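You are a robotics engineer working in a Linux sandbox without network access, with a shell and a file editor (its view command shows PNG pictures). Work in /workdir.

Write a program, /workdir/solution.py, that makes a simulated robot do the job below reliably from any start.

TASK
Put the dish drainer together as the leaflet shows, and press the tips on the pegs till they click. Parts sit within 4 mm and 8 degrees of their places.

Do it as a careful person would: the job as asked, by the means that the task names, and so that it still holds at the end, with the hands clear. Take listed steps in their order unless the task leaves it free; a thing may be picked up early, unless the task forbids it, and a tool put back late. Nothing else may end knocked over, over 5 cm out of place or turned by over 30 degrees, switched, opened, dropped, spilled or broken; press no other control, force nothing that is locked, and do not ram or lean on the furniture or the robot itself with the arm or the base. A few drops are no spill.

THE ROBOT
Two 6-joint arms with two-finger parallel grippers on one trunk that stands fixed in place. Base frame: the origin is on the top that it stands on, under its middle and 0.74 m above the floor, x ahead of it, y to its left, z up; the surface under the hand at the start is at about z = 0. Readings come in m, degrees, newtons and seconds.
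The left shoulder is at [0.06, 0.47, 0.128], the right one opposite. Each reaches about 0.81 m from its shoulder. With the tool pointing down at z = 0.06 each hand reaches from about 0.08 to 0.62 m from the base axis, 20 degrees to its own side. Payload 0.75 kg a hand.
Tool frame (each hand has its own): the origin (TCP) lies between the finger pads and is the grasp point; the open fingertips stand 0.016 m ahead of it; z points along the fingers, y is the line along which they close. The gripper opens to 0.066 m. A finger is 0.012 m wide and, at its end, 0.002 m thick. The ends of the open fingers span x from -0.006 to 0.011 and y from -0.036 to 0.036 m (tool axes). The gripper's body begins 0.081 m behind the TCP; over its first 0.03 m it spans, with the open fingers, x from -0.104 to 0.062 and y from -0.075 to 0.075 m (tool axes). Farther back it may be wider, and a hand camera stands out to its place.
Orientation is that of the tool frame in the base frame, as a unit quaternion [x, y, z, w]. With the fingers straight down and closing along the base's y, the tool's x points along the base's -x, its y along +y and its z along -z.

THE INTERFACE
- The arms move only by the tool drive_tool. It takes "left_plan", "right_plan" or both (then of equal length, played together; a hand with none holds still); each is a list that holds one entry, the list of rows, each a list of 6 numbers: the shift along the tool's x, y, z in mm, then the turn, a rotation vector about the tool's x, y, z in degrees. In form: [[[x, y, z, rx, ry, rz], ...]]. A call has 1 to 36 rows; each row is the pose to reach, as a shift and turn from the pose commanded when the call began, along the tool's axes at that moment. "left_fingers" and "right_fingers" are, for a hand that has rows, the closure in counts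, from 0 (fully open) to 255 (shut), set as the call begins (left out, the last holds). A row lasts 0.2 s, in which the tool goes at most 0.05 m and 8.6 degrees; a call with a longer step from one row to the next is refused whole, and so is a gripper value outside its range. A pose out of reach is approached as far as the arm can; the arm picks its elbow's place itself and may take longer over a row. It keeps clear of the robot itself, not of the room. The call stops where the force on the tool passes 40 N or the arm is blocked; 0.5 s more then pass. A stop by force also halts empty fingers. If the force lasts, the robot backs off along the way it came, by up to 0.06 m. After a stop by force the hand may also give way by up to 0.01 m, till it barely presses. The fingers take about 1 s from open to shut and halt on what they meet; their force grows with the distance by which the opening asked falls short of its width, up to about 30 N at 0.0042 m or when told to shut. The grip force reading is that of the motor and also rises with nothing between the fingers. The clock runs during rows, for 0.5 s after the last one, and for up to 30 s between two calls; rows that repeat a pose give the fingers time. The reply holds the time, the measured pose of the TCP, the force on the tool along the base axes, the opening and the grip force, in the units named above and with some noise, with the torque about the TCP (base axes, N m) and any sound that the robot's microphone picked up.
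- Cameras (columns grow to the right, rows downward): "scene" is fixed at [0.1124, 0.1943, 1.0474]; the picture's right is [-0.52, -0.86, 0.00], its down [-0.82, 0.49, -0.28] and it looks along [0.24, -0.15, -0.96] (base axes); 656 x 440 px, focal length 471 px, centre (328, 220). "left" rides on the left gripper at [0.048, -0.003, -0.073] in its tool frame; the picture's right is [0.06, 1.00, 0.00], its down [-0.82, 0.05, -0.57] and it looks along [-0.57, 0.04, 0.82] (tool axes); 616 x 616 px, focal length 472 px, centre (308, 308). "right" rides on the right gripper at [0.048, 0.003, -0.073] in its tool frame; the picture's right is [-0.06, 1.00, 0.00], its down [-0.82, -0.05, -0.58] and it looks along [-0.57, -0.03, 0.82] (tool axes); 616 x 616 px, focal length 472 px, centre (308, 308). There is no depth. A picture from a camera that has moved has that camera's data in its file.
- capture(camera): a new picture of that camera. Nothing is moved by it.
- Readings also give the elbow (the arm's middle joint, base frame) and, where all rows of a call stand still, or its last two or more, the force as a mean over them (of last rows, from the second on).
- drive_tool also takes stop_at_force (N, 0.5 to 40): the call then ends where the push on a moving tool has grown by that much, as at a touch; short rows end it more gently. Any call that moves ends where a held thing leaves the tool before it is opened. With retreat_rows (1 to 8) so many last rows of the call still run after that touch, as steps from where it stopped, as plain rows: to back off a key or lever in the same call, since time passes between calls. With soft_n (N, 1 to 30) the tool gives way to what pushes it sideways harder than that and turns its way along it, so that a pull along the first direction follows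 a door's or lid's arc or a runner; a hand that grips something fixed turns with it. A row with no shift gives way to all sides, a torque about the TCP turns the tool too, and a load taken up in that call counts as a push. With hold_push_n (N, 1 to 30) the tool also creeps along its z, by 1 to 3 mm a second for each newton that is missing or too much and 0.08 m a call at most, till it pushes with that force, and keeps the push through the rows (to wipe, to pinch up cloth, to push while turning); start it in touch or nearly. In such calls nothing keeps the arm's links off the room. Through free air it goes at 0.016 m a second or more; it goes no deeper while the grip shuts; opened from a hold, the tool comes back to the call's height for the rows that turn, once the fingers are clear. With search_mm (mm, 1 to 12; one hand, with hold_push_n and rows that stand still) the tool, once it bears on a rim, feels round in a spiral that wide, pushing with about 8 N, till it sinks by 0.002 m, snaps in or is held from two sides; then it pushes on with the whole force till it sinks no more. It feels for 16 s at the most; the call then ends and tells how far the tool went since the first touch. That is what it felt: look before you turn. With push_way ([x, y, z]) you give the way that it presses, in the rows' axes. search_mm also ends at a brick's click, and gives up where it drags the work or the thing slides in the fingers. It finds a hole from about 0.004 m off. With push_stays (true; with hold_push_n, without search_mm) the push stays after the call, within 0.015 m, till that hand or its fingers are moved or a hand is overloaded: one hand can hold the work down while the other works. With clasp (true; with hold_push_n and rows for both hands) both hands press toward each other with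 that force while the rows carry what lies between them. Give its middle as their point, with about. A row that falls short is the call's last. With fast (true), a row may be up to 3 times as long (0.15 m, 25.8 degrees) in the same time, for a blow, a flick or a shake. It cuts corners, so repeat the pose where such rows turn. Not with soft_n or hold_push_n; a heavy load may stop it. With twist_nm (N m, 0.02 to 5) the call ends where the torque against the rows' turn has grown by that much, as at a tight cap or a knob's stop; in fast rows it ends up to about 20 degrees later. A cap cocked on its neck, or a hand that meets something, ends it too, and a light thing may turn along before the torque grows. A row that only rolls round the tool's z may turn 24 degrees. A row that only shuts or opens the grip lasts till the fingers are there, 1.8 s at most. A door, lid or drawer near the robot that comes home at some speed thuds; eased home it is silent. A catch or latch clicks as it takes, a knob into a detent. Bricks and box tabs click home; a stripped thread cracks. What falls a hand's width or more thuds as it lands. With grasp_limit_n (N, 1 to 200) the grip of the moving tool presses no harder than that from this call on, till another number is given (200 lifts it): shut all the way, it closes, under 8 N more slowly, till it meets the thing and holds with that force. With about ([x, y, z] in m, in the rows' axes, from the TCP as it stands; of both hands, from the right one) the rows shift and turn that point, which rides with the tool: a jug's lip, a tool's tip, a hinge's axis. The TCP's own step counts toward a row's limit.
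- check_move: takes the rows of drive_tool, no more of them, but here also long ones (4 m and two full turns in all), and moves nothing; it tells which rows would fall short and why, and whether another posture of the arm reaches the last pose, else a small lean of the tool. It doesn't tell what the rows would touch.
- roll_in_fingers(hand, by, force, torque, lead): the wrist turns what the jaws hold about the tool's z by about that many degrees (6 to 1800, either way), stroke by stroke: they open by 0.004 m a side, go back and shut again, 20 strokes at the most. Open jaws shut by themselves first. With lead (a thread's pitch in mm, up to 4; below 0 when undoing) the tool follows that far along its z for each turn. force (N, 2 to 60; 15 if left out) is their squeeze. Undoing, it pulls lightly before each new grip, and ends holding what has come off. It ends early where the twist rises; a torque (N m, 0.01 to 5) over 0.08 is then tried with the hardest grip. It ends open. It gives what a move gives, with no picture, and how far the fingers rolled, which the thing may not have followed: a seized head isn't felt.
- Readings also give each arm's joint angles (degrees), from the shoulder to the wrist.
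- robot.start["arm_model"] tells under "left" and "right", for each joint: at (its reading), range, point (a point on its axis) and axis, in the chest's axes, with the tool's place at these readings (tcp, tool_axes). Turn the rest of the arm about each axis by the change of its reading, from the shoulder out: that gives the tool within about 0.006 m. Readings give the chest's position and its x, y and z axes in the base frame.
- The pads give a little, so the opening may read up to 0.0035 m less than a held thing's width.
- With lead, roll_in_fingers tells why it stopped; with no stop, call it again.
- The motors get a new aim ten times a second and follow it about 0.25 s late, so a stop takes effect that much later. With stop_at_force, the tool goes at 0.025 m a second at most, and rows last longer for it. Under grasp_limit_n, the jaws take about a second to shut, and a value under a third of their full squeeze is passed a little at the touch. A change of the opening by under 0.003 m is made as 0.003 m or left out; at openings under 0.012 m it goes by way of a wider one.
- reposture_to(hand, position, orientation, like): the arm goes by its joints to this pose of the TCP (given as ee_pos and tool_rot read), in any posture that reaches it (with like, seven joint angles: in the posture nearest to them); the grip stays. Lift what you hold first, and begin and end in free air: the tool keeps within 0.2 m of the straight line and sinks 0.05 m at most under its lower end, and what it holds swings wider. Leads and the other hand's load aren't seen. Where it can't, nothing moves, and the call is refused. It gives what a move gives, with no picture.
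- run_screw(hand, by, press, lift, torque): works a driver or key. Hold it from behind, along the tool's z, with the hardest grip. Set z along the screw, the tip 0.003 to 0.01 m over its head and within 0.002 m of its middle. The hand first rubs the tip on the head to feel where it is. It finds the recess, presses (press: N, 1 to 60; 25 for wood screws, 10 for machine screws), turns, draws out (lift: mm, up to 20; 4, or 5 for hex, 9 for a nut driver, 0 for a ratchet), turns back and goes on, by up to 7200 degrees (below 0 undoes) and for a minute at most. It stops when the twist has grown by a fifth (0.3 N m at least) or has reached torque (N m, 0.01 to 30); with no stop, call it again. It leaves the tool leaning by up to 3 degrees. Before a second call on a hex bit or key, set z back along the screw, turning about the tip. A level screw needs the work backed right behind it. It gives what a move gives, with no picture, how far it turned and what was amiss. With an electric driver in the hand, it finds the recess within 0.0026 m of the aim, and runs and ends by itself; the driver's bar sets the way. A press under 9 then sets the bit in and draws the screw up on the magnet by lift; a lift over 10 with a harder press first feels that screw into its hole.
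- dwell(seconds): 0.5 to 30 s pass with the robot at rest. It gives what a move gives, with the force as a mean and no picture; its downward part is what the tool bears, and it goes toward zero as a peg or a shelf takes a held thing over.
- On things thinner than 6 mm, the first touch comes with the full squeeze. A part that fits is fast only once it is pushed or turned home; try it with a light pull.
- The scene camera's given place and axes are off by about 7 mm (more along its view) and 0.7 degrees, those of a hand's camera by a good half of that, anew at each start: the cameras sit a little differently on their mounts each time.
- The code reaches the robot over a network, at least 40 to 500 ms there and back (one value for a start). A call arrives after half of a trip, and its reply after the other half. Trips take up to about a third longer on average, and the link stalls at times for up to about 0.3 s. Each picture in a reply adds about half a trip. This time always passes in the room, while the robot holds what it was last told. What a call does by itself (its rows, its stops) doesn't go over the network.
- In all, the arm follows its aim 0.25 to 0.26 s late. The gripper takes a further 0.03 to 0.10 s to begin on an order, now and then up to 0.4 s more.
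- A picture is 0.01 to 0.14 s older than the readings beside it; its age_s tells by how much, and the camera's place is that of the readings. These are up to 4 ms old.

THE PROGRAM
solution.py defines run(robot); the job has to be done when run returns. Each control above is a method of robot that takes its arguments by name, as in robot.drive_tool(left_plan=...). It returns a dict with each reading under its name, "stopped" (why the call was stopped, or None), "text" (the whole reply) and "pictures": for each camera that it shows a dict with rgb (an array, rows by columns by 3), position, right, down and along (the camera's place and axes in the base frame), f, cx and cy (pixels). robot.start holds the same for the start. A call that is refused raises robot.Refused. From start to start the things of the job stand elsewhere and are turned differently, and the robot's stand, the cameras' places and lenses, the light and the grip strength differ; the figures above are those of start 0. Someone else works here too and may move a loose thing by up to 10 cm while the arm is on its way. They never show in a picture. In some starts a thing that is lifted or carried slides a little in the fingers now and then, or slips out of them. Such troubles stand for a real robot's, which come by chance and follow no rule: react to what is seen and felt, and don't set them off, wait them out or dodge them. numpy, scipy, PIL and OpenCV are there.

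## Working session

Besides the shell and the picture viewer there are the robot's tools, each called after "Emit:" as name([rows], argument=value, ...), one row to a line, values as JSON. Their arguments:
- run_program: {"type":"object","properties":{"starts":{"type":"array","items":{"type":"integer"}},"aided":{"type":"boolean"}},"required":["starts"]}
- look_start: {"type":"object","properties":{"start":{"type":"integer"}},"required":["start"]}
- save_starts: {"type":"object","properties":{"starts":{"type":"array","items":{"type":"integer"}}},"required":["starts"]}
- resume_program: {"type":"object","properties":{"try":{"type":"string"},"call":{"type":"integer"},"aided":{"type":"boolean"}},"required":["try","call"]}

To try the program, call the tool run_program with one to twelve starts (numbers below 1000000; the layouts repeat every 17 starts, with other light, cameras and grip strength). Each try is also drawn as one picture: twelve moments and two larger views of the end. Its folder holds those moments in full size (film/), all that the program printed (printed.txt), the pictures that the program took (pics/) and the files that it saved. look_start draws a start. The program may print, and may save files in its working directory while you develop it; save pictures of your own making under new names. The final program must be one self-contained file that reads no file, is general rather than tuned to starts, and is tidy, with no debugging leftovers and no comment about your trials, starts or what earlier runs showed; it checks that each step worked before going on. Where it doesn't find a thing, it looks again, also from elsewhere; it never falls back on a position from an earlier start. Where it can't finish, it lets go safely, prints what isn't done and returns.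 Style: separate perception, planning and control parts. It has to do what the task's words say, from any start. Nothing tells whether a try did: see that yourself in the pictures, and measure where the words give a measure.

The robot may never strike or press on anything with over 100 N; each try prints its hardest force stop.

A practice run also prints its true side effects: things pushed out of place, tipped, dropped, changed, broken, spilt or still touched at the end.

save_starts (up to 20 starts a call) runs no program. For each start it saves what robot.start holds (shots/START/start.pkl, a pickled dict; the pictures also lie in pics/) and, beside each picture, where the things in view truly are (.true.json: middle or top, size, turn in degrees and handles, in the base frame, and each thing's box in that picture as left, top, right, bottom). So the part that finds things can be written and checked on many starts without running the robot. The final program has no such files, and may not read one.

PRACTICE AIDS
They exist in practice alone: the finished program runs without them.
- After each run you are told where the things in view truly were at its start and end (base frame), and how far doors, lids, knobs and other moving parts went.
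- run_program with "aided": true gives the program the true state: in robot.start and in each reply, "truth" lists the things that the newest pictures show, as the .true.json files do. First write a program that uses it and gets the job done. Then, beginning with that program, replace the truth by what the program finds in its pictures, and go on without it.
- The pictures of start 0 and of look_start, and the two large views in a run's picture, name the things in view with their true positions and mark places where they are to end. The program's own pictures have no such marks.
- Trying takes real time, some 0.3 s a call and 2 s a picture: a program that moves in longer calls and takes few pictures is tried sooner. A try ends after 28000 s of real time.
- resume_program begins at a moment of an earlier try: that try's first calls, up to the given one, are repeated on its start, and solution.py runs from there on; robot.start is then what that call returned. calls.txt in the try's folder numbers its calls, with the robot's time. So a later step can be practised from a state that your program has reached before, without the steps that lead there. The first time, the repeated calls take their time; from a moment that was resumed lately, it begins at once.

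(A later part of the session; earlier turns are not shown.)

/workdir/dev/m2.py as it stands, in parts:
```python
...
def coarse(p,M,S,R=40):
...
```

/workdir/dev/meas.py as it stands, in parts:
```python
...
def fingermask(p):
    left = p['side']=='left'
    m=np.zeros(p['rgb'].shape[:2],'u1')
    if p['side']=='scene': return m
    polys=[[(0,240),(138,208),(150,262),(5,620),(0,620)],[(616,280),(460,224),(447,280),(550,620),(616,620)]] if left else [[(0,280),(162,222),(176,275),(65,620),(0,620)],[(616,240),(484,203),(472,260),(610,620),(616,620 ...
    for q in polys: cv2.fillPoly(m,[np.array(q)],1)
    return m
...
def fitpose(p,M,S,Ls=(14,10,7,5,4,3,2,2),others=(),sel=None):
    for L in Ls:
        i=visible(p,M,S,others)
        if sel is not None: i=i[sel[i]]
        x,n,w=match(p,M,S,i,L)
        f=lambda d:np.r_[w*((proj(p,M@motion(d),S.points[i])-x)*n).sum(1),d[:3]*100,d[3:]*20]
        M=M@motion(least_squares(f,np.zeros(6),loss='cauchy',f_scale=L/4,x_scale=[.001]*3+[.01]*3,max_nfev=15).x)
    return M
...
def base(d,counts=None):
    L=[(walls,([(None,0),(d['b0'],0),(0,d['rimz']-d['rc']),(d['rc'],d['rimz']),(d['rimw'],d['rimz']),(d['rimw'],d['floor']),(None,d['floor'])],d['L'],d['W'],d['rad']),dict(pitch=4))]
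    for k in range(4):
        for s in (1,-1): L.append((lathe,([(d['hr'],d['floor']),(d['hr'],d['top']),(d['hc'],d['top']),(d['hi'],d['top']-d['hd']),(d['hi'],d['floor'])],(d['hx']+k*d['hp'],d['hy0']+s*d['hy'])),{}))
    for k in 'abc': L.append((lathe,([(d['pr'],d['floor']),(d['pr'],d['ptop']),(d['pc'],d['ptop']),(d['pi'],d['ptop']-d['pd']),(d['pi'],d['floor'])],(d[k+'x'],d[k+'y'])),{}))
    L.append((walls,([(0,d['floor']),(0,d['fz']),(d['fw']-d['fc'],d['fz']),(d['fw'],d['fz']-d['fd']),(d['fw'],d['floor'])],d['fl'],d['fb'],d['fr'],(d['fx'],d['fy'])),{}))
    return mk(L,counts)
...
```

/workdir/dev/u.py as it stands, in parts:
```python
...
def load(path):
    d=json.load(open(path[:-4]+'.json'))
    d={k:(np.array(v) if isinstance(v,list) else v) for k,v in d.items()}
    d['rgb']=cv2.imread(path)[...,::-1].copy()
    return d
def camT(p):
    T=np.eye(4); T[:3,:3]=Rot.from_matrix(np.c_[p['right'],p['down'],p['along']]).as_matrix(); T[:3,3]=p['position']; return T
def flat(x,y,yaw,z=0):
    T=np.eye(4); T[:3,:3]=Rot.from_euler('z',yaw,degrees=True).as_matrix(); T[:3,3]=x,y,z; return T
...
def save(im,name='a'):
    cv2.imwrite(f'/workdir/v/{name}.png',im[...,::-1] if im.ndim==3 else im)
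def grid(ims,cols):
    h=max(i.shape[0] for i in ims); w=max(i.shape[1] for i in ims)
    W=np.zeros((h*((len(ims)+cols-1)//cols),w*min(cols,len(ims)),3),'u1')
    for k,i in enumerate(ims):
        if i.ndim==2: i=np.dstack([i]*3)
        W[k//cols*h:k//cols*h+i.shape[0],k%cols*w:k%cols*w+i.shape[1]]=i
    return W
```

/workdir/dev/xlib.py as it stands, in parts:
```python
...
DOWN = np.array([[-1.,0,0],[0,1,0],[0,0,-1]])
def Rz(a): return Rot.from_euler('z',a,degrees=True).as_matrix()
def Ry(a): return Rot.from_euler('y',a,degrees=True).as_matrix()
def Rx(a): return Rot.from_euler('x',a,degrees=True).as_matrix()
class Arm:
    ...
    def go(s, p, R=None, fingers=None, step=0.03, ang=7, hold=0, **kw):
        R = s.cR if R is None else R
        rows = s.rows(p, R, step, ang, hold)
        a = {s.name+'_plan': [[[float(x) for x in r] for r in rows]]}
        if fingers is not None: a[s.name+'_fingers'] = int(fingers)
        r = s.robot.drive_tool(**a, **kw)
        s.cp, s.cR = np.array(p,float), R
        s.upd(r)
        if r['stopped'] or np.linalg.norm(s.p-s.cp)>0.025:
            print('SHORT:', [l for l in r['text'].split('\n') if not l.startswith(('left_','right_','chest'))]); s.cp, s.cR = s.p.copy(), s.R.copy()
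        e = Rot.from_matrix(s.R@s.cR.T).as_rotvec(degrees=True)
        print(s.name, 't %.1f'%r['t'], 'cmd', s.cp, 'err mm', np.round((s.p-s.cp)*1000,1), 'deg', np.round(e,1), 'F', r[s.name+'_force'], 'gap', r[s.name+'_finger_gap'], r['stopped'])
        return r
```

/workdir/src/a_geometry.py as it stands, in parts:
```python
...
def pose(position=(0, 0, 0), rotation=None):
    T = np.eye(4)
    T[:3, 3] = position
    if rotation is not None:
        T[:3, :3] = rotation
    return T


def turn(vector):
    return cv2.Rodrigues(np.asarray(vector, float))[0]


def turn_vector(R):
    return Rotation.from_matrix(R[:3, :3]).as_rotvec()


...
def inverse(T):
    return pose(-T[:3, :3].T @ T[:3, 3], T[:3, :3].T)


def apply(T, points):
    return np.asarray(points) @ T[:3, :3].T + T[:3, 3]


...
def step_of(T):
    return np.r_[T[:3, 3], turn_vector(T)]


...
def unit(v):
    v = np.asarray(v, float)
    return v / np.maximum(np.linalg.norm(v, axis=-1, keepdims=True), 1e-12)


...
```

```bash
cd /workdir/dev; ls ../runs/005_start0; python3 - <<'EOF'
s=open('meas.py').read()
s=s.replace("[(None,0),(d['b0'],0),(0,d['rimz']-d['rc']),(d['rc'],d['rimz']),(d['rimw'],d['rimz']),(d['rimw'],d['floor']),(None,d['floor'])],d['L'],","[(None,0),(2,0),(0,2),(0,21),(1,22),(3.3,22),(5,14),(None,14)],d['L'],")
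open('meas.py','w').write(s)
EOF
cat > kin.py <<'EOF'
from m2 import *
J6=[0,1,3,4,5,6]
class Kin:
    def __init__(s,m,chest=(0,0,.128)):
        s.at=np.radians(m['at'])[J6]; s.pt=np.array(m['point'])[J6]+chest; s.ax=unit(np.array(m['axis'])[J6])
        s.T0=pose(np.array(m['tcp'])+chest,Rot.from_matrix(np.array(m['tool_axes']).T).as_matrix())
    def fk(s,q,jac=False):
        T=np.eye(4); J=[]
        for a,p,d in zip(s.ax,s.pt,q-s.at):
            J.append((apply(T,p),T[:3,:3]@a)); R=turn(a*d); T=T@pose(p-R@p,R)
        T=T@s.T0
        if jac: return T,np.array([np.r_[np.cross(a,T[:3,3]-p),a] for p,a in J]).T
        return T
    def ik(s,T,q):
        q=q.copy()
        for _ in range(8):
            F,J=s.fk(q,True); q+=np.linalg.solve(J,np.r_[T[:3,3]-F[:3,3],turn_vector(T[:3,:3]@F[:3,:3].T)])
        return q
def readT(r,s): return pose(r[s+'_ee_pos'],Rot.from_quat(r[s+'_tool_rot']).as_matrix())
EOF
cat > a1.py <<'EOF'
from kin import *
am,LOG=pickle.load(open('../runs/005_start0/log.pkl','rb'))
K=Kin(am['left']); par,_=pickle.load(open('b4.pkl','rb')); S=base(par)
prev=None; M0=None
for d in LOG:
    if d['tag']=='fingers': print(d['side'],d['r'][d['side']+'_finger_gap'],d['r'][d['side']+'_grip_force'],step_of(inverse(readT(d['r'],d['side']))@camT(d['pic']))); continue
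    r=d['r']; qr=np.radians(r['left_joint angles'])[J6]; T=readT(r,'left')
    q=K.ik(T,qr); qc=K.ik(pose(d['cp'],d['cR']),qr)
    line=f"{d['tag'][:2]} dcmd {np.round(np.degrees(qc-(qc if prev is None else prev)),1)} err {np.round(np.degrees(q-qc),2)}"
    prev=qc
    if 'pic' in d:
        p=d['pic']; p['side']='left'; p['mask']=fingermask(p); p['g']=cv2.GaussianBlur(p['rgb'].astype('f4'),(0,0),0.6)
        M=inverse(camT(p))@(flat(.345,.037,-157) if M0 is None else M0)
        M=fitpose(p,coarse(p,M,S,60) if M0 is None else M,S)
        W=camT(p)@M; M0=W if M0 is None else M0
        true=M0@inverse(M)@inverse(camT(p))@T
        line+=f" true-read {np.round((true[:3,3]-T[:3,3])*1000,2)} {np.round(np.degrees(turn_vector(true[:3,:3]@T[:3,:3].T)),2)}"
    print(line)
print(np.degrees(q-qr))
save(grid([d['pic']['rgb'][150:,::1] for d in LOG if d['tag']=='fingers'][:4],2))
EOF
export OMP_NUM_THREADS=1; python3 a1.py
```

```text
calls.txt
film
film.png
log.pkl
pics
printed.txt
solution.py
left 0.066 0.1 [ 0.0479 -0.0038 -0.074  -0.4933 -0.4612  1.4577]
left 0.045 0.1 [ 0.0483 -0.004  -0.0742 -0.4934 -0.4614  1.4571]
left 0.025 0.0 [ 0.048  -0.0038 -0.0742 -0.4932 -0.4599  1.4579]
left 0.0 24.1 [ 0.048  -0.0038 -0.0742 -0.4929 -0.4597  1.4584]
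right 0.066 0.0 [ 0.0478  0.0024 -0.073  -0.4653 -0.4985  1.573 ]
right 0.045 0.0 [ 0.0479  0.0023 -0.0729 -0.466  -0.4993  1.5731]
right 0.025 0.0 [ 0.0473  0.0025 -0.0727 -0.4655 -0.4993  1.5714]
right 0.0 23.3 [ 0.0473  0.0025 -0.0727 -0.4651 -0.499   1.5714]
sm dcmd [0. 0. 0. 0. 0. 0.] err [-0.42 -1.1   1.54  0.   -0.44  0.32] true-read [-0. -0.  0.] [-0.  0. -0.]
sm dcmd [-0.2  0.2 -0.3 -0.   0.1 -0.2] err [-0.23 -1.09  1.53  0.04 -0.76  0.15]
sm dcmd [-0.2  0.2 -0.3 -0.   0.1 -0.2] err [-0.01 -1.18  1.57  0.04 -0.72  0.37]
sm dcmd [-0.2  0.2 -0.3 -0.   0.1 -0.2] err [ 0.2  -1.05  1.36  0.02 -0.47  0.32]
sm dcmd [-0.2  0.2 -0.4 -0.   0.1 -0.2] err [ 0.5  -1.03  1.28 -0.14 -0.43  0.38] true-read [-0.55  3.84 -7.  ] [-0.88 -1.41 -1.12]
sm dcmd [ 0.2 -0.2  0.4  0.  -0.1  0.2] err [ 0.29 -0.77  0.86 -0.14 -0.27  0.17]
sm dcmd [ 0.2 -0.2  0.3  0.  -0.1  0.2] err [ 0.02 -0.63  0.64 -0.03 -0.42  0.03]
sm dcmd [ 0.2 -0.2  0.3  0.  -0.1  0.2] err [-0.19 -0.41  0.3  -0.03 -0.3  -0.18]
sm dcmd [ 0.2 -0.2  0.3  0.  -0.1  0.2] err [-0.32 -0.15 -0.08 -0.03 -0.19 -0.2 ] true-read [ 0.08  3.6  -3.92] [-0.72 -0.73 -1.13]
sm dcmd [ 0.2 -0.2  0.3  0.  -0.1  0.2] err [-0.36  0.01 -0.04 -0.05 -0.23 -0.24]
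sm dcmd [ 0.2 -0.2  0.3  0.  -0.1  0.2] err [-0.28  0.27 -0.23  0.02 -0.21 -0.16]
sm dcmd [ 0.2 -0.2  0.3  0.  -0.1  0.2] err [-0.32  0.5  -0.34 -0.   -0.16 -0.19] true-read [-0.67  3.5  -6.38] [-0.85 -1.23 -1.16]
sm dcmd [-0.6  0.7 -1.  -0.   0.3 -0.6] err [ 0.37 -0.13  0.62 -0.09 -0.42  0.39] true-read [-0.6   3.58 -6.54] [-0.88 -1.27 -1.16]
sm dcmd [-0.1 -0.4  0.5 -0.  -0.2 -0.1] err [ 0.34  0.2   0.09 -0.02 -0.13  0.21]
sm dcmd [-0.1 -0.4  0.5 -0.  -0.2 -0.1] err [ 0.42  0.53 -0.16 -0.02 -0.21  0.29]
sm dcmd [-0.1 -0.4  0.5 -0.  -0.2 -0.1] err [ 0.37  0.44  0.08 -0.02 -0.36  0.24]
sm dcmd [-0.1 -0.4  0.5 -0.  -0.2 -0.1] err [ 0.4   0.55 -0.2  -0.04 -0.03  0.27] true-read [-0.75  3.55 -6.82] [-0.86 -1.4  -1.17]
sm dcmd [ 0.1  0.4 -0.5  0.   0.2  0.1] err [ 0.3   0.24  0.28 -0.13 -0.12  0.18]
sm dcmd [ 0.1  0.4 -0.5  0.   0.2  0.1] err [ 0.18 -0.18  0.86 -0.13 -0.29  0.05]
sm dcmd [ 0.1  0.4 -0.5  0.   0.2  0.1] err [ 0.04 -0.56  0.84 -0.07 -0.36 -0.09]
sm dcmd [ 0.1  0.4 -0.5  0.   0.2  0.1] err [-0.07 -0.84  0.92 -0.12 -0.42 -0.19] true-read [-0.64  3.58 -7.12] [-0.87 -1.42 -1.12]
sm dcmd [ 0.1  0.4 -0.6  0.   0.2  0.1] err [-0.22 -0.82  1.02 -0.05 -0.45 -0.2 ]
sm dcmd [ 0.1  0.4 -0.6  0.   0.2  0.1] err [-0.25 -0.89  0.99 -0.05 -0.35 -0.13]
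sm dcmd [ 0.1  0.4 -0.6  0.   0.2  0.1] err [-0.36 -0.69  0.6  -0.05 -0.16 -0.24] true-read [ 0.04  3.7  -4.  ] [-0.79 -0.71 -1.09]
sm dcmd [-0.4 -1.1  1.7 -0.  -0.6 -0.4] err [ 0.04  0.35 -0.18 -0.09 -0.1   0.16] true-read [-0.51  3.77 -6.87] [-0.91 -1.42 -1.15]
sm dcmd [ 0.  -0.  -0.3  0.   0.4  0. ] err [ 0.06  0.42  0.22 -0.13 -0.25  0.19]
sm dcmd [ 0.  -0.  -0.3  0.   0.4  0. ] err [ 0.    0.42  0.56 -0.   -0.25  0.12]
sm dcmd [ 0.  -0.  -0.4  0.   0.4  0. ] err [ 0.09  0.36  0.93 -0.18 -0.41  0.22]
sm dcmd [ 0.  -0.  -0.4  0.   0.4  0. ] err [ 0.01  0.45  0.73 -0.02 -0.29  0.13] true-read [ 0.27  2.96 -1.09] [-0.54 -0.08 -0.94]
sm dcmd [-0.   0.   0.4 -0.  -0.4 -0. ] err [ 0.03  0.44  0.29 -0.07 -0.08  0.15]
sm dcmd [-0.   0.   0.4 -0.  -0.4 -0. ] err [-0.    0.37  0.03 -0.02 -0.24  0.12]
sm dcmd [-0.   0.   0.3 -0.  -0.4 -0. ] err [ 0.    0.34  0.   -0.02 -0.18  0.12]
sm dcmd [-0.   0.   0.3 -0.  -0.4 -0. ] err [ 0.01  0.28  0.05 -0.02 -0.17  0.13] true-read [-0.73  3.62 -7.09] [-0.91 -1.43 -1.16]
sm dcmd [-0.   0.   0.3  0.  -0.4 -0. ] err [ 0.02  0.24  0.08 -0.02 -0.15  0.15]
sm dcmd [-0.   0.   0.3  0.  -0.4 -0. ] err [ 0.05  0.13  0.01 -0.07 -0.23  0.18]
sm dcmd [-0.   0.   0.3  0.  -0.4 -0. ] err [ 0.03  0.08  0.09 -0.07 -0.26  0.16] true-read [-0.62  3.84 -7.2 ] [-0.9  -1.41 -1.16]
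sm dcmd [ 0.  -0.1 -1.  -0.   1.1  0. ] err [ 0.03  0.13  1.06 -0.07 -0.55  0.16] true-read [-0.79  3.16 -5.86] [-0.7  -1.19 -0.99]
dw dcmd [ 0. -0.  0.  0. -0. -0.] err [ 0.04  0.12  0.92 -0.15 -0.49  0.18] true-read [-0.75  3.7  -7.07] [-0.91 -1.4  -1.17]
ra dcmd [-0.1 -0.  -0.2  0.2  0.2  0.3] err [ 0.1   0.12  0.94 -0.25 -0.34 -0.16] true-read [-0.49  2.92 -4.32] [-0.7  -0.73 -0.85]
ra dcmd [ 4.6 -0.4  2.5 -6.5 -5.1  4.4] err [-0.17  0.34 -0.13 -0.03 -0.23 -0.06]
ra dcmd [-4.2  0.6 -2.5  6.1  5.2 -3.9] err [ 0.3  -0.16  0.53 -0.27 -0.09  0.29]
ra dcmd [-1.  -4.1  5.9 -0.9 -5.4 -2.7] err [ 0.43  0.67 -0.3   0.11  0.    0.43]
ra dcmd [ 1.1  4.3 -6.2  1.7  6.4  0.3] err [-0.24 -0.76  0.9  -0.25 -0.47  0.05] true-read [-0.21  3.36 -4.56] [-0.86 -0.79 -0.94]
ra dcmd [-3.   2.1 -0.3  0.3  3.1  1.3] err [ 0.02 -0.61  0.5  -0.11 -0.05 -0.31]
ra dcmd [ 2.6 -2.9  0.7 -1.  -3.4 -0.1] err [-0.1   0.78 -0.19 -0.04  0.3  -0.12]
ra dcmd [-0.2  5.9 -9.3  1.1  5.3 -3.4] err [ 0.08 -0.62  0.58 -0.37  0.04  0.45]
ra dcmd [ 1.  -4.7  6.6 -1.4 -4.   6.2] err [-0.27  0.67 -0.13  0.08  0.01 -0.5 ] true-read [-0.44  3.44 -6.62] [-0.88 -1.28 -1.14]
ra dcmd [ 0.   5.3 -6.8  0.5  1.7 -1.7] err [-0.32 -0.73  0.98 -0.27 -0.18  0.35]
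ra dcmd [-1.2 -5.5 10.1 -1.4 -2.4  5.1] err [ 0.38  0.42  0.33 -0.11 -0.44 -0.41]
ra dcmd [ 0.7 -0.7  0.9  1.6 -2.9 -5.3] err [-0.22  0.76 -0.19 -0.25  0.15  0.37]
ra dcmd [ 0.2 -2.3  2.6 -1.6 -2.3  0.9] err [-0.29  0.74 -0.34  0.1   0.25 -0.31] true-read [-0.86  3.59 -6.8 ] [-0.84 -1.44 -1.21]
ra dcmd [-1.7  2.1 -0.1  4.8 -2.5 -0.2] err [ 0.34 -0.91  0.17 -0.55 -0.13 -0.13]
ra dcmd [ 2.3 -2.7  3.8 -4.2  1.5  0. ] err [-0.14  0.53 -0.04 -0.15 -0.22 -0.11]
ra dcmd [-0.7  3.4 -8.6 -0.3  5.6  0.6] err [ 0.23 -1.06  1.45  0.13 -0.77 -0.45]
ra dcmd [-0.1 -1.2  2.  -0.3 -1.7 -1.7] err [ 0.3   0.34 -0.63  0.    0.51  0.19] true-read [-0.42  3.77 -6.58] [-0.84 -1.33 -1.2 ]
ra dcmd [ 0.2 -0.7  1.5  0.9 -1.6  0.6] err [ 0.04  0.69 -0.29 -0.27  0.06 -0.33]
ra dcmd [ 0.   1.9 -4.1 -2.3  3.4  1.1] err [ 0.02 -0.73  0.68 -0.09 -0.33 -0.1 ]
ra dcmd [-0.5 -0.6  1.7  2.5 -0.9 -2.4] err [ 0.36 -0.2  -0.36 -0.27 -0.16  0.24]
ra dcmd [ 0.2 -1.6  2.8  0.1 -1.6  0.7] err [ 0.1   0.82 -0.42 -0.09 -0.03 -0.28] true-read [-0.29  3.38 -4.44] [-0.86 -0.81 -0.95]
ra dcmd [-0.6  2.1 -0.7  0.5 -1.6 -0.7] err [ 0.16 -0.54  0.28 -0.11  0.18  0.38]
ra dcmd [-0.6 -1.5 -0.4  1.7  2.1  0.3] err [ 0.21  0.74  0.55 -0.3  -0.35 -0.11]
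ra dcmd [ 1.2  1.  -1.7 -2.7  1.5 -1. ] err [-0.22 -0.31  0.54 -0.04  0.01  0.4 ]
ra dcmd [ 1.   0.6 -0.7 -1.   0.9  1.2] err [-0.15 -0.85  0.87 -0.02 -0.39 -0.2 ] true-read [-0.39  3.27 -5.36] [-0.73 -0.98 -1.09]
ra dcmd [-1.1 -2.4  3.2  1.  -2.5 -0.2] err [ 0.37  0.67 -0.17 -0.31 -0.07  0.08]
ra dcmd [ 0.2  1.4 -3.4  0.3  1.6  1.1] err [ 0.14 -0.59  0.73  0.01 -0.05 -0.69]
ra dcmd [ 1.2  1.9 -1.5 -2.3  1.8  1.2] err [-0.16 -0.74  0.95 -0.18 -0.44 -0.14]
ra dcmd [-3.1 -5.7  8.6  5.2 -5.2 -4.6] err [ 0.22  0.7  -0.34 -0.14  0.12  0.43] true-read [-0.63  2.63 -3.95] [-0.62 -0.82 -0.65]
ra dcmd [ 2.4  6.2 -7.1 -3.3  2.7  2.7] err [-0.29 -0.82  1.    0.35 -0.4  -0.2 ]
ra dcmd [-0.6 -1.9  0.5  0.2  0.3 -1. ] err [ 0.31  0.94  0.35 -0.05  0.11  0.21]
ra dcmd [ 0.4 -2.4  2.6  0.2 -0.3  0.8] err [-0.09  0.94 -0.48 -0.24  0.17 -0.4 ]
ra dcmd [ 4.9  1.3 -3.4 -0.7  3.2  7.2] err [-0.14 -0.55  0.51 -0.01 -0.21 -0.44] true-read [-1.29  1.19 -3.33] [-0.52 -0.9  -1.18]
ra dcmd [-7.1 -3.3  8.3  3.4 -8.2 -9.3] err [ 0.15  1.16 -0.96 -0.42  0.36  0.44]
ra dcmd [ 2.5  1.2 -4.2 -2.8  5.6  3.6] err [-0.2  -0.31  0.36 -0.05 -0.31 -0.16]
ra dcmd [-0.2  3.9 -3.7  0.4 -0.1 -1.1] err [ 0.02 -0.52  0.5  -0.2  -0.1   0.23]
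ra dcmd [ 0.9 -3.9  4.6 -2.4 -4.9 -1.6] err [-0.4   1.04 -0.7   0.18  0.09  0.06] true-read [-0.19  3.37 -6.11] [-0.81 -1.27 -1.24]
ra dcmd [-1.1  4.2 -4.1  2.1  4.5  1.5] err [ 0.32 -0.59  0.46 -0.23 -0.18 -0.16]
ra dcmd [ 2.6  4.6 -8.8  0.1  3.4  2.9] err [-0.18 -0.54  0.77 -0.36 -0.15 -0.16]
ra dcmd [-2.7 -7.5 11.3  1.  -3.9 -3.3] err [ 0.26  0.8  -0.36 -0.32 -0.01  0.18]
[-0.0321  0.0368 -0.0085 -0.0182  0.0299 -0.0093]
```

View /workdir/v/a.png

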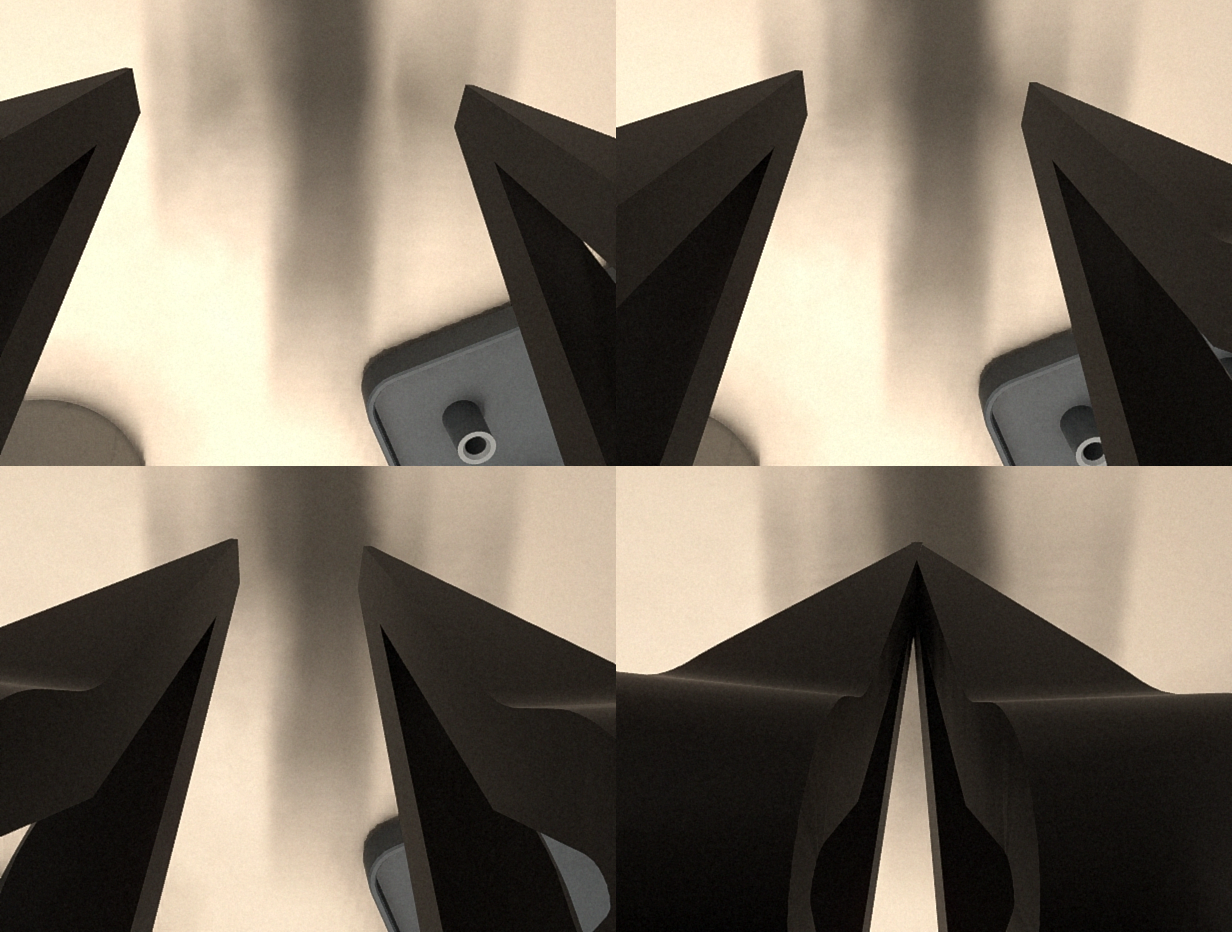

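```bash
cd /workdir
cat > dev/e1.py <<'EOF'
LOG=[]
def rec(A,tag,cam=None,others=None):
    d=dict(tag=tag,side=A.name,cp=A.cp.copy(),cR=A.cR.copy(),r={k:v for k,v in A.r.items() if k not in('pictures',)})
    d['pic']=A.robot.capture(camera=cam or A.name)['pictures'][cam or A.name]
    LOG.append(d)
def aim(target, dist, pitch, yaw, aimrow=0, roll=0):
    R = Rz(yaw)@Ry(35-pitch)@Rx(roll)@DOWN
    cam = np.array([0.048,0,-0.073]); al=np.array([-0.574,0,0.819]); dn=np.array([-0.819,0,-0.574])
    d = al+aimrow*dn; d/=np.linalg.norm(d)
    return np.array(target)-R@(cam+dist*d),R
def ok(A,p,R):
    rows=A.rows(p,R)
    if len(rows)>34: return False
    t=A.robot.check_move(**{A.name+'_plan':[[[float(x) for x in r] for r in rows]]})['text']
    if not ok.__dict__.get(t[:12]): print('CHECK',t); ok.__dict__[t[:12]]=1
    return 'short by' not in t and 'would fall' not in t.replace('No row would fall','')
def run(robot):
    L, R = Arm(robot,'left'), Arm(robot,'right')
    rng=np.random.default_rng(0)
    b=[t for t in robot.start['truth'] if t['name']=='drainer base'][0]
    R.go([0.25,-0.42,0.3],DOWN); L.go([0.25,0.42,0.3],DOWN)
    for A,s in ((L,1),(R,-1)):
        n=0
        for k in range(200):
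            yaw=-s*rng.uniform(-60,190)
            p,Q=aim(np.array(b['centre'])+rng.normal(0,.03,3)*[1,1,0],rng.uniform(.22,.36),rng.uniform(0,65),yaw,-0.1,rng.uniform(-25,25))
            if p[2]<0.17 or p[0]>0.46 or p[0]<0.14 or not ok(A,p,Q): continue
            A.go(p,Q,hold=3); rec(A,'cal'); n+=1
            if n>=24: break
        A.go(A.cp,Rz(-s*45)@DOWN); A.go([0.25,s*0.42,0.3],DOWN)
    pickle.dump((robot.start['arm_model'],b,LOG),open('log.pkl','wb'))
EOF
cat dev/xlib.py dev/e1.py > solution.py; sed -i 's/^        print(s.name, /        if 0: print(s.name, /' solution.py
```

```text
(no output)
```

Emit:
run_program(starts=[0,4,7], aided=true)

```text
start 0: the program ran to its end; ended at 195 s after 210 calls; force stops 0; side effects: none; picture: runs/006_start0/film.png
truly, at the start (base frame, m): drainer base middle [0.345, 0.037, 0.017], turned -157.0 degrees; tall plate hoop middle [0.42, 0.382, 0.072], turned -116.0 degrees; tall plate hoop middle [0.384, 0.31, 0.072], turned -116.0 degrees; low plate hoop middle [0.438, 0.418, 0.054], turned -116.0 degrees; low plate hoop middle [0.402, 0.346, 0.054], turned -116.0 degrees; glass peg middle [0.407, -0.178, 0.077], turned -85.0 degrees; glass peg middle [0.41, -0.223, 0.077], turned -85.0 degrees; glass peg middle [0.414, -0.268, 0.077], turned -85.0 degrees; cutlery cup middle [0.247, -0.42, 0.045], turned 122.0 degrees; cup divider middle [0.418, -0.317, 0.074], turned -85.0 degrees; peg tip middle [0.147, -0.214, 0.011], turned -70.0 degrees; peg tip middle [0.323, -0.193, 0.011], turned 118.0 degrees; peg tip middle [0.53, -0.335, 0.011], turned 127.0 degrees; peg holder middle [0.413, -0.253, 0.021], turned -85.0 degrees; drainer leaflet middle [0.671, 0.061, 0.133], turned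 -91.0 degrees; hoop holder middle [0.411, 0.364, 0.021], turned -116.0 degrees
truly, at the end (base frame, m): drainer base middle [0.345, 0.037, 0.017], turned -157.0 degrees; tall plate hoop middle [0.42, 0.382, 0.072], turned -116.0 degrees; tall plate hoop middle [0.384, 0.31, 0.072], turned -116.0 degrees; low plate hoop middle [0.438, 0.418, 0.054], turned -116.0 degrees; low plate hoop middle [0.402, 0.346, 0.054], turned -116.0 degrees; glass peg middle [0.407, -0.178, 0.077], turned -85.0 degrees; glass peg middle [0.41, -0.223, 0.077], turned -85.0 degrees; glass peg middle [0.414, -0.268, 0.077], turned -85.0 degrees; cutlery cup middle [0.247, -0.42, 0.045], turned 122.0 degrees; cup divider middle [0.418, -0.317, 0.074], turned -85.0 degrees; peg tip middle [0.147, -0.214, 0.011], turned -70.0 degrees; peg tip middle [0.323, -0.193, 0.011], turned 118.0 degrees; peg tip middle [0.53, -0.335, 0.011], turned 127.0 degrees; hoop holder middle [0.411, 0.364, 0.021], turned -116.0 degrees; peg holder middle [0.413, -0.253, 0.021], turned -85.0 degrees; drainer leaflet middle [0.671, 0.061, 0.133], turned -91.0 degrees
CHECK every row is in reach
CHECK left hand would fall short: row 6, 7 (row 6: joint 5 at its end (1 is at the shoulder); short by 0.018 m and 5.0 degrees; no clear posture reaches the last pose from here)
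CHECK right hand would fall short: row 13, 14, 15, 16, 17, 18, 19, 20, 21, 22, 23 (row 13: joint 5 at its end (1 is at the shoulder); short by 0.007 m and 2.0 degrees; no clear posture reaches the last pose from here)
SHORT: ['t: 195.0', 'right hand out of reach, approached as far as the arm can: row 1 (row 1: the arm is stretched; short by 0.021 m and 2.0 degrees)', "right joints allow a turn about the tool's z of: [240.0, -110.0]"]

start 4: the program ran to its end; ended at 200 s after 201 calls; force stops 0; side effects: none; picture: runs/006_start4/film.png
truly, at the start (base frame, m): drainer base middle [0.263, -0.002, 0.017], turned 91.0 degrees; tall plate hoop middle [0.269, 0.294, 0.072], turned -108.0 degrees; tall plate hoop middle [0.245, 0.218, 0.072], turned -108.0 degrees; low plate hoop middle [0.281, 0.332, 0.054], turned -108.0 degrees; low plate hoop middle [0.257, 0.256, 0.054], turned -108.0 degrees; glass peg middle [0.374, -0.239, 0.077], turned -99.0 degrees; glass peg middle [0.367, -0.283, 0.077], turned -99.0 degrees; glass peg middle [0.359, -0.327, 0.077], turned -99.0 degrees; cutlery cup middle [0.477, -0.245, 0.045], turned 38.0 degrees; cup divider middle [0.352, -0.376, 0.074], turned -99.0 degrees; peg tip middle [0.198, -0.354, 0.011], turned -60.0 degrees; peg tip middle [0.447, -0.108, 0.011], turned -84.0 degrees; peg tip middle [0.401, -0.137, 0.011], turned 165.0 degrees; peg holder middle [0.362, -0.313, 0.021], turned -99.0 degrees; drainer leaflet middle [0.595, 0.096, 0.133], turned -84.0 degrees; hoop holder middle [0.263, 0.275, 0.021], turned -108.0 degrees
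truly, at the end (base frame, m): drainer base middle [0.263, -0.002, 0.017], turned 91.0 degrees; tall plate hoop middle [0.269, 0.294, 0.072], turned -108.0 degrees; tall plate hoop middle [0.245, 0.218, 0.072], turned -108.0 degrees; low plate hoop middle [0.281, 0.332, 0.054], turned -108.0 degrees; low plate hoop middle [0.257, 0.256, 0.054], turned -108.0 degrees; glass peg middle [0.374, -0.239, 0.077], turned -99.0 degrees; glass peg middle [0.367, -0.283, 0.077], turned -99.0 degrees; glass peg middle [0.359, -0.327, 0.077], turned -99.0 degrees; cutlery cup middle [0.477, -0.245, 0.045], turned 38.0 degrees; cup divider middle [0.352, -0.376, 0.074], turned -99.0 degrees; peg tip middle [0.198, -0.354, 0.011], turned -60.0 degrees; peg tip middle [0.447, -0.108, 0.011], turned -84.0 degrees; peg tip middle [0.401, -0.137, 0.011], turned 165.0 degrees; hoop holder middle [0.263, 0.275, 0.021], turned -108.0 degrees; peg holder middle [0.362, -0.313, 0.021], turned -99.0 degrees
CHECK every row is in reach
CHECK left hand would fall short: row 6, 7 (row 6: the arm is stretched; short by 0.004 m and 1.0 degrees; no clear posture reaches the last pose from here; it does with the tool turned by [-20.0, -20.0, 10.0] degrees about the base axes)
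CHECK right hand would fall short: row 3, 4, 5 (row 3: the arm is stretched; short by 0.006 m and 1.0 degrees; no clear posture reaches the last pose from here)

start 7: the program ran to its end; ended at 205 s after 205 calls; force stops 0; side effects: none; picture: runs/006_start7/film.png
truly, at the start (base frame, m): drainer base middle [0.319, 0.035, 0.017], turned -91.0 degrees; tall plate hoop middle [0.274, 0.372, 0.072], turned -81.0 degrees; tall plate hoop middle [0.287, 0.293, 0.072], turned -81.0 degrees; low plate hoop middle [0.267, 0.412, 0.054], turned -81.0 degrees; low plate hoop middle [0.281, 0.333, 0.054], turned -81.0 degrees; glass peg middle [0.429, -0.197, 0.077], turned -65.0 degrees; glass peg middle [0.448, -0.238, 0.077], turned -65.0 degrees; glass peg middle [0.468, -0.278, 0.077], turned -65.0 degrees; cutlery cup middle [0.173, -0.339, 0.045], turned 85.0 degrees; cup divider middle [0.489, -0.323, 0.074], turned -65.0 degrees; peg tip middle [0.501, -0.114, 0.011], turned -166.0 degrees; peg tip middle [0.175, -0.171, 0.011], turned -88.0 degrees; peg tip middle [0.311, -0.241, 0.011], turned 133.0 degrees; peg holder middle [0.461, -0.265, 0.021], turned -65.0 degrees; hoop holder middle [0.277, 0.352, 0.021], turned -81.0 degrees; drainer leaflet middle [0.637, 0.094, 0.133], turned -90.0 degrees
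truly, at the end (base frame, m): drainer base middle [0.319, 0.035, 0.017], turned -91.0 degrees; tall plate hoop middle [0.274, 0.372, 0.072], turned -81.0 degrees; tall plate hoop middle [0.287, 0.293, 0.072], turned -81.0 degrees; low plate hoop middle [0.267, 0.412, 0.054], turned -81.0 degrees; low plate hoop middle [0.281, 0.333, 0.054], turned -81.0 degrees; glass peg middle [0.429, -0.197, 0.077], turned -65.0 degrees; glass peg middle [0.448, -0.238, 0.077], turned -65.0 degrees; glass peg middle [0.468, -0.278, 0.077], turned -65.0 degrees; cutlery cup middle [0.173, -0.339, 0.045], turned 85.0 degrees; cup divider middle [0.489, -0.323, 0.074], turned -65.0 degrees; peg tip middle [0.501, -0.114, 0.011], turned -166.0 degrees; peg tip middle [0.175, -0.171, 0.011], turned -88.0 degrees; peg tip middle [0.311, -0.241, 0.011], turned 133.0 degrees; hoop holder middle [0.277, 0.352, 0.021], turned -81.0 degrees; peg holder middle [0.461, -0.265, 0.021], turned -65.0 degrees
CHECK every row is in reach
CHECK left hand would fall short: row 6, 7 (row 6: joint 5 at its end (1 is at the shoulder); short by 0.008 m and 2.0 degrees; no clear posture reaches the last pose from here; it does with the tool turned by [-20.0, -20.0, 10.0] degrees about the base axes)
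CHECK right hand would fall short: row 2, 3, 4, 5, 6, 7, 8 (row 2: the arm is stretched; short by 0.019 m and 7.0 degrees; no clear posture reaches the last pose from here)
```

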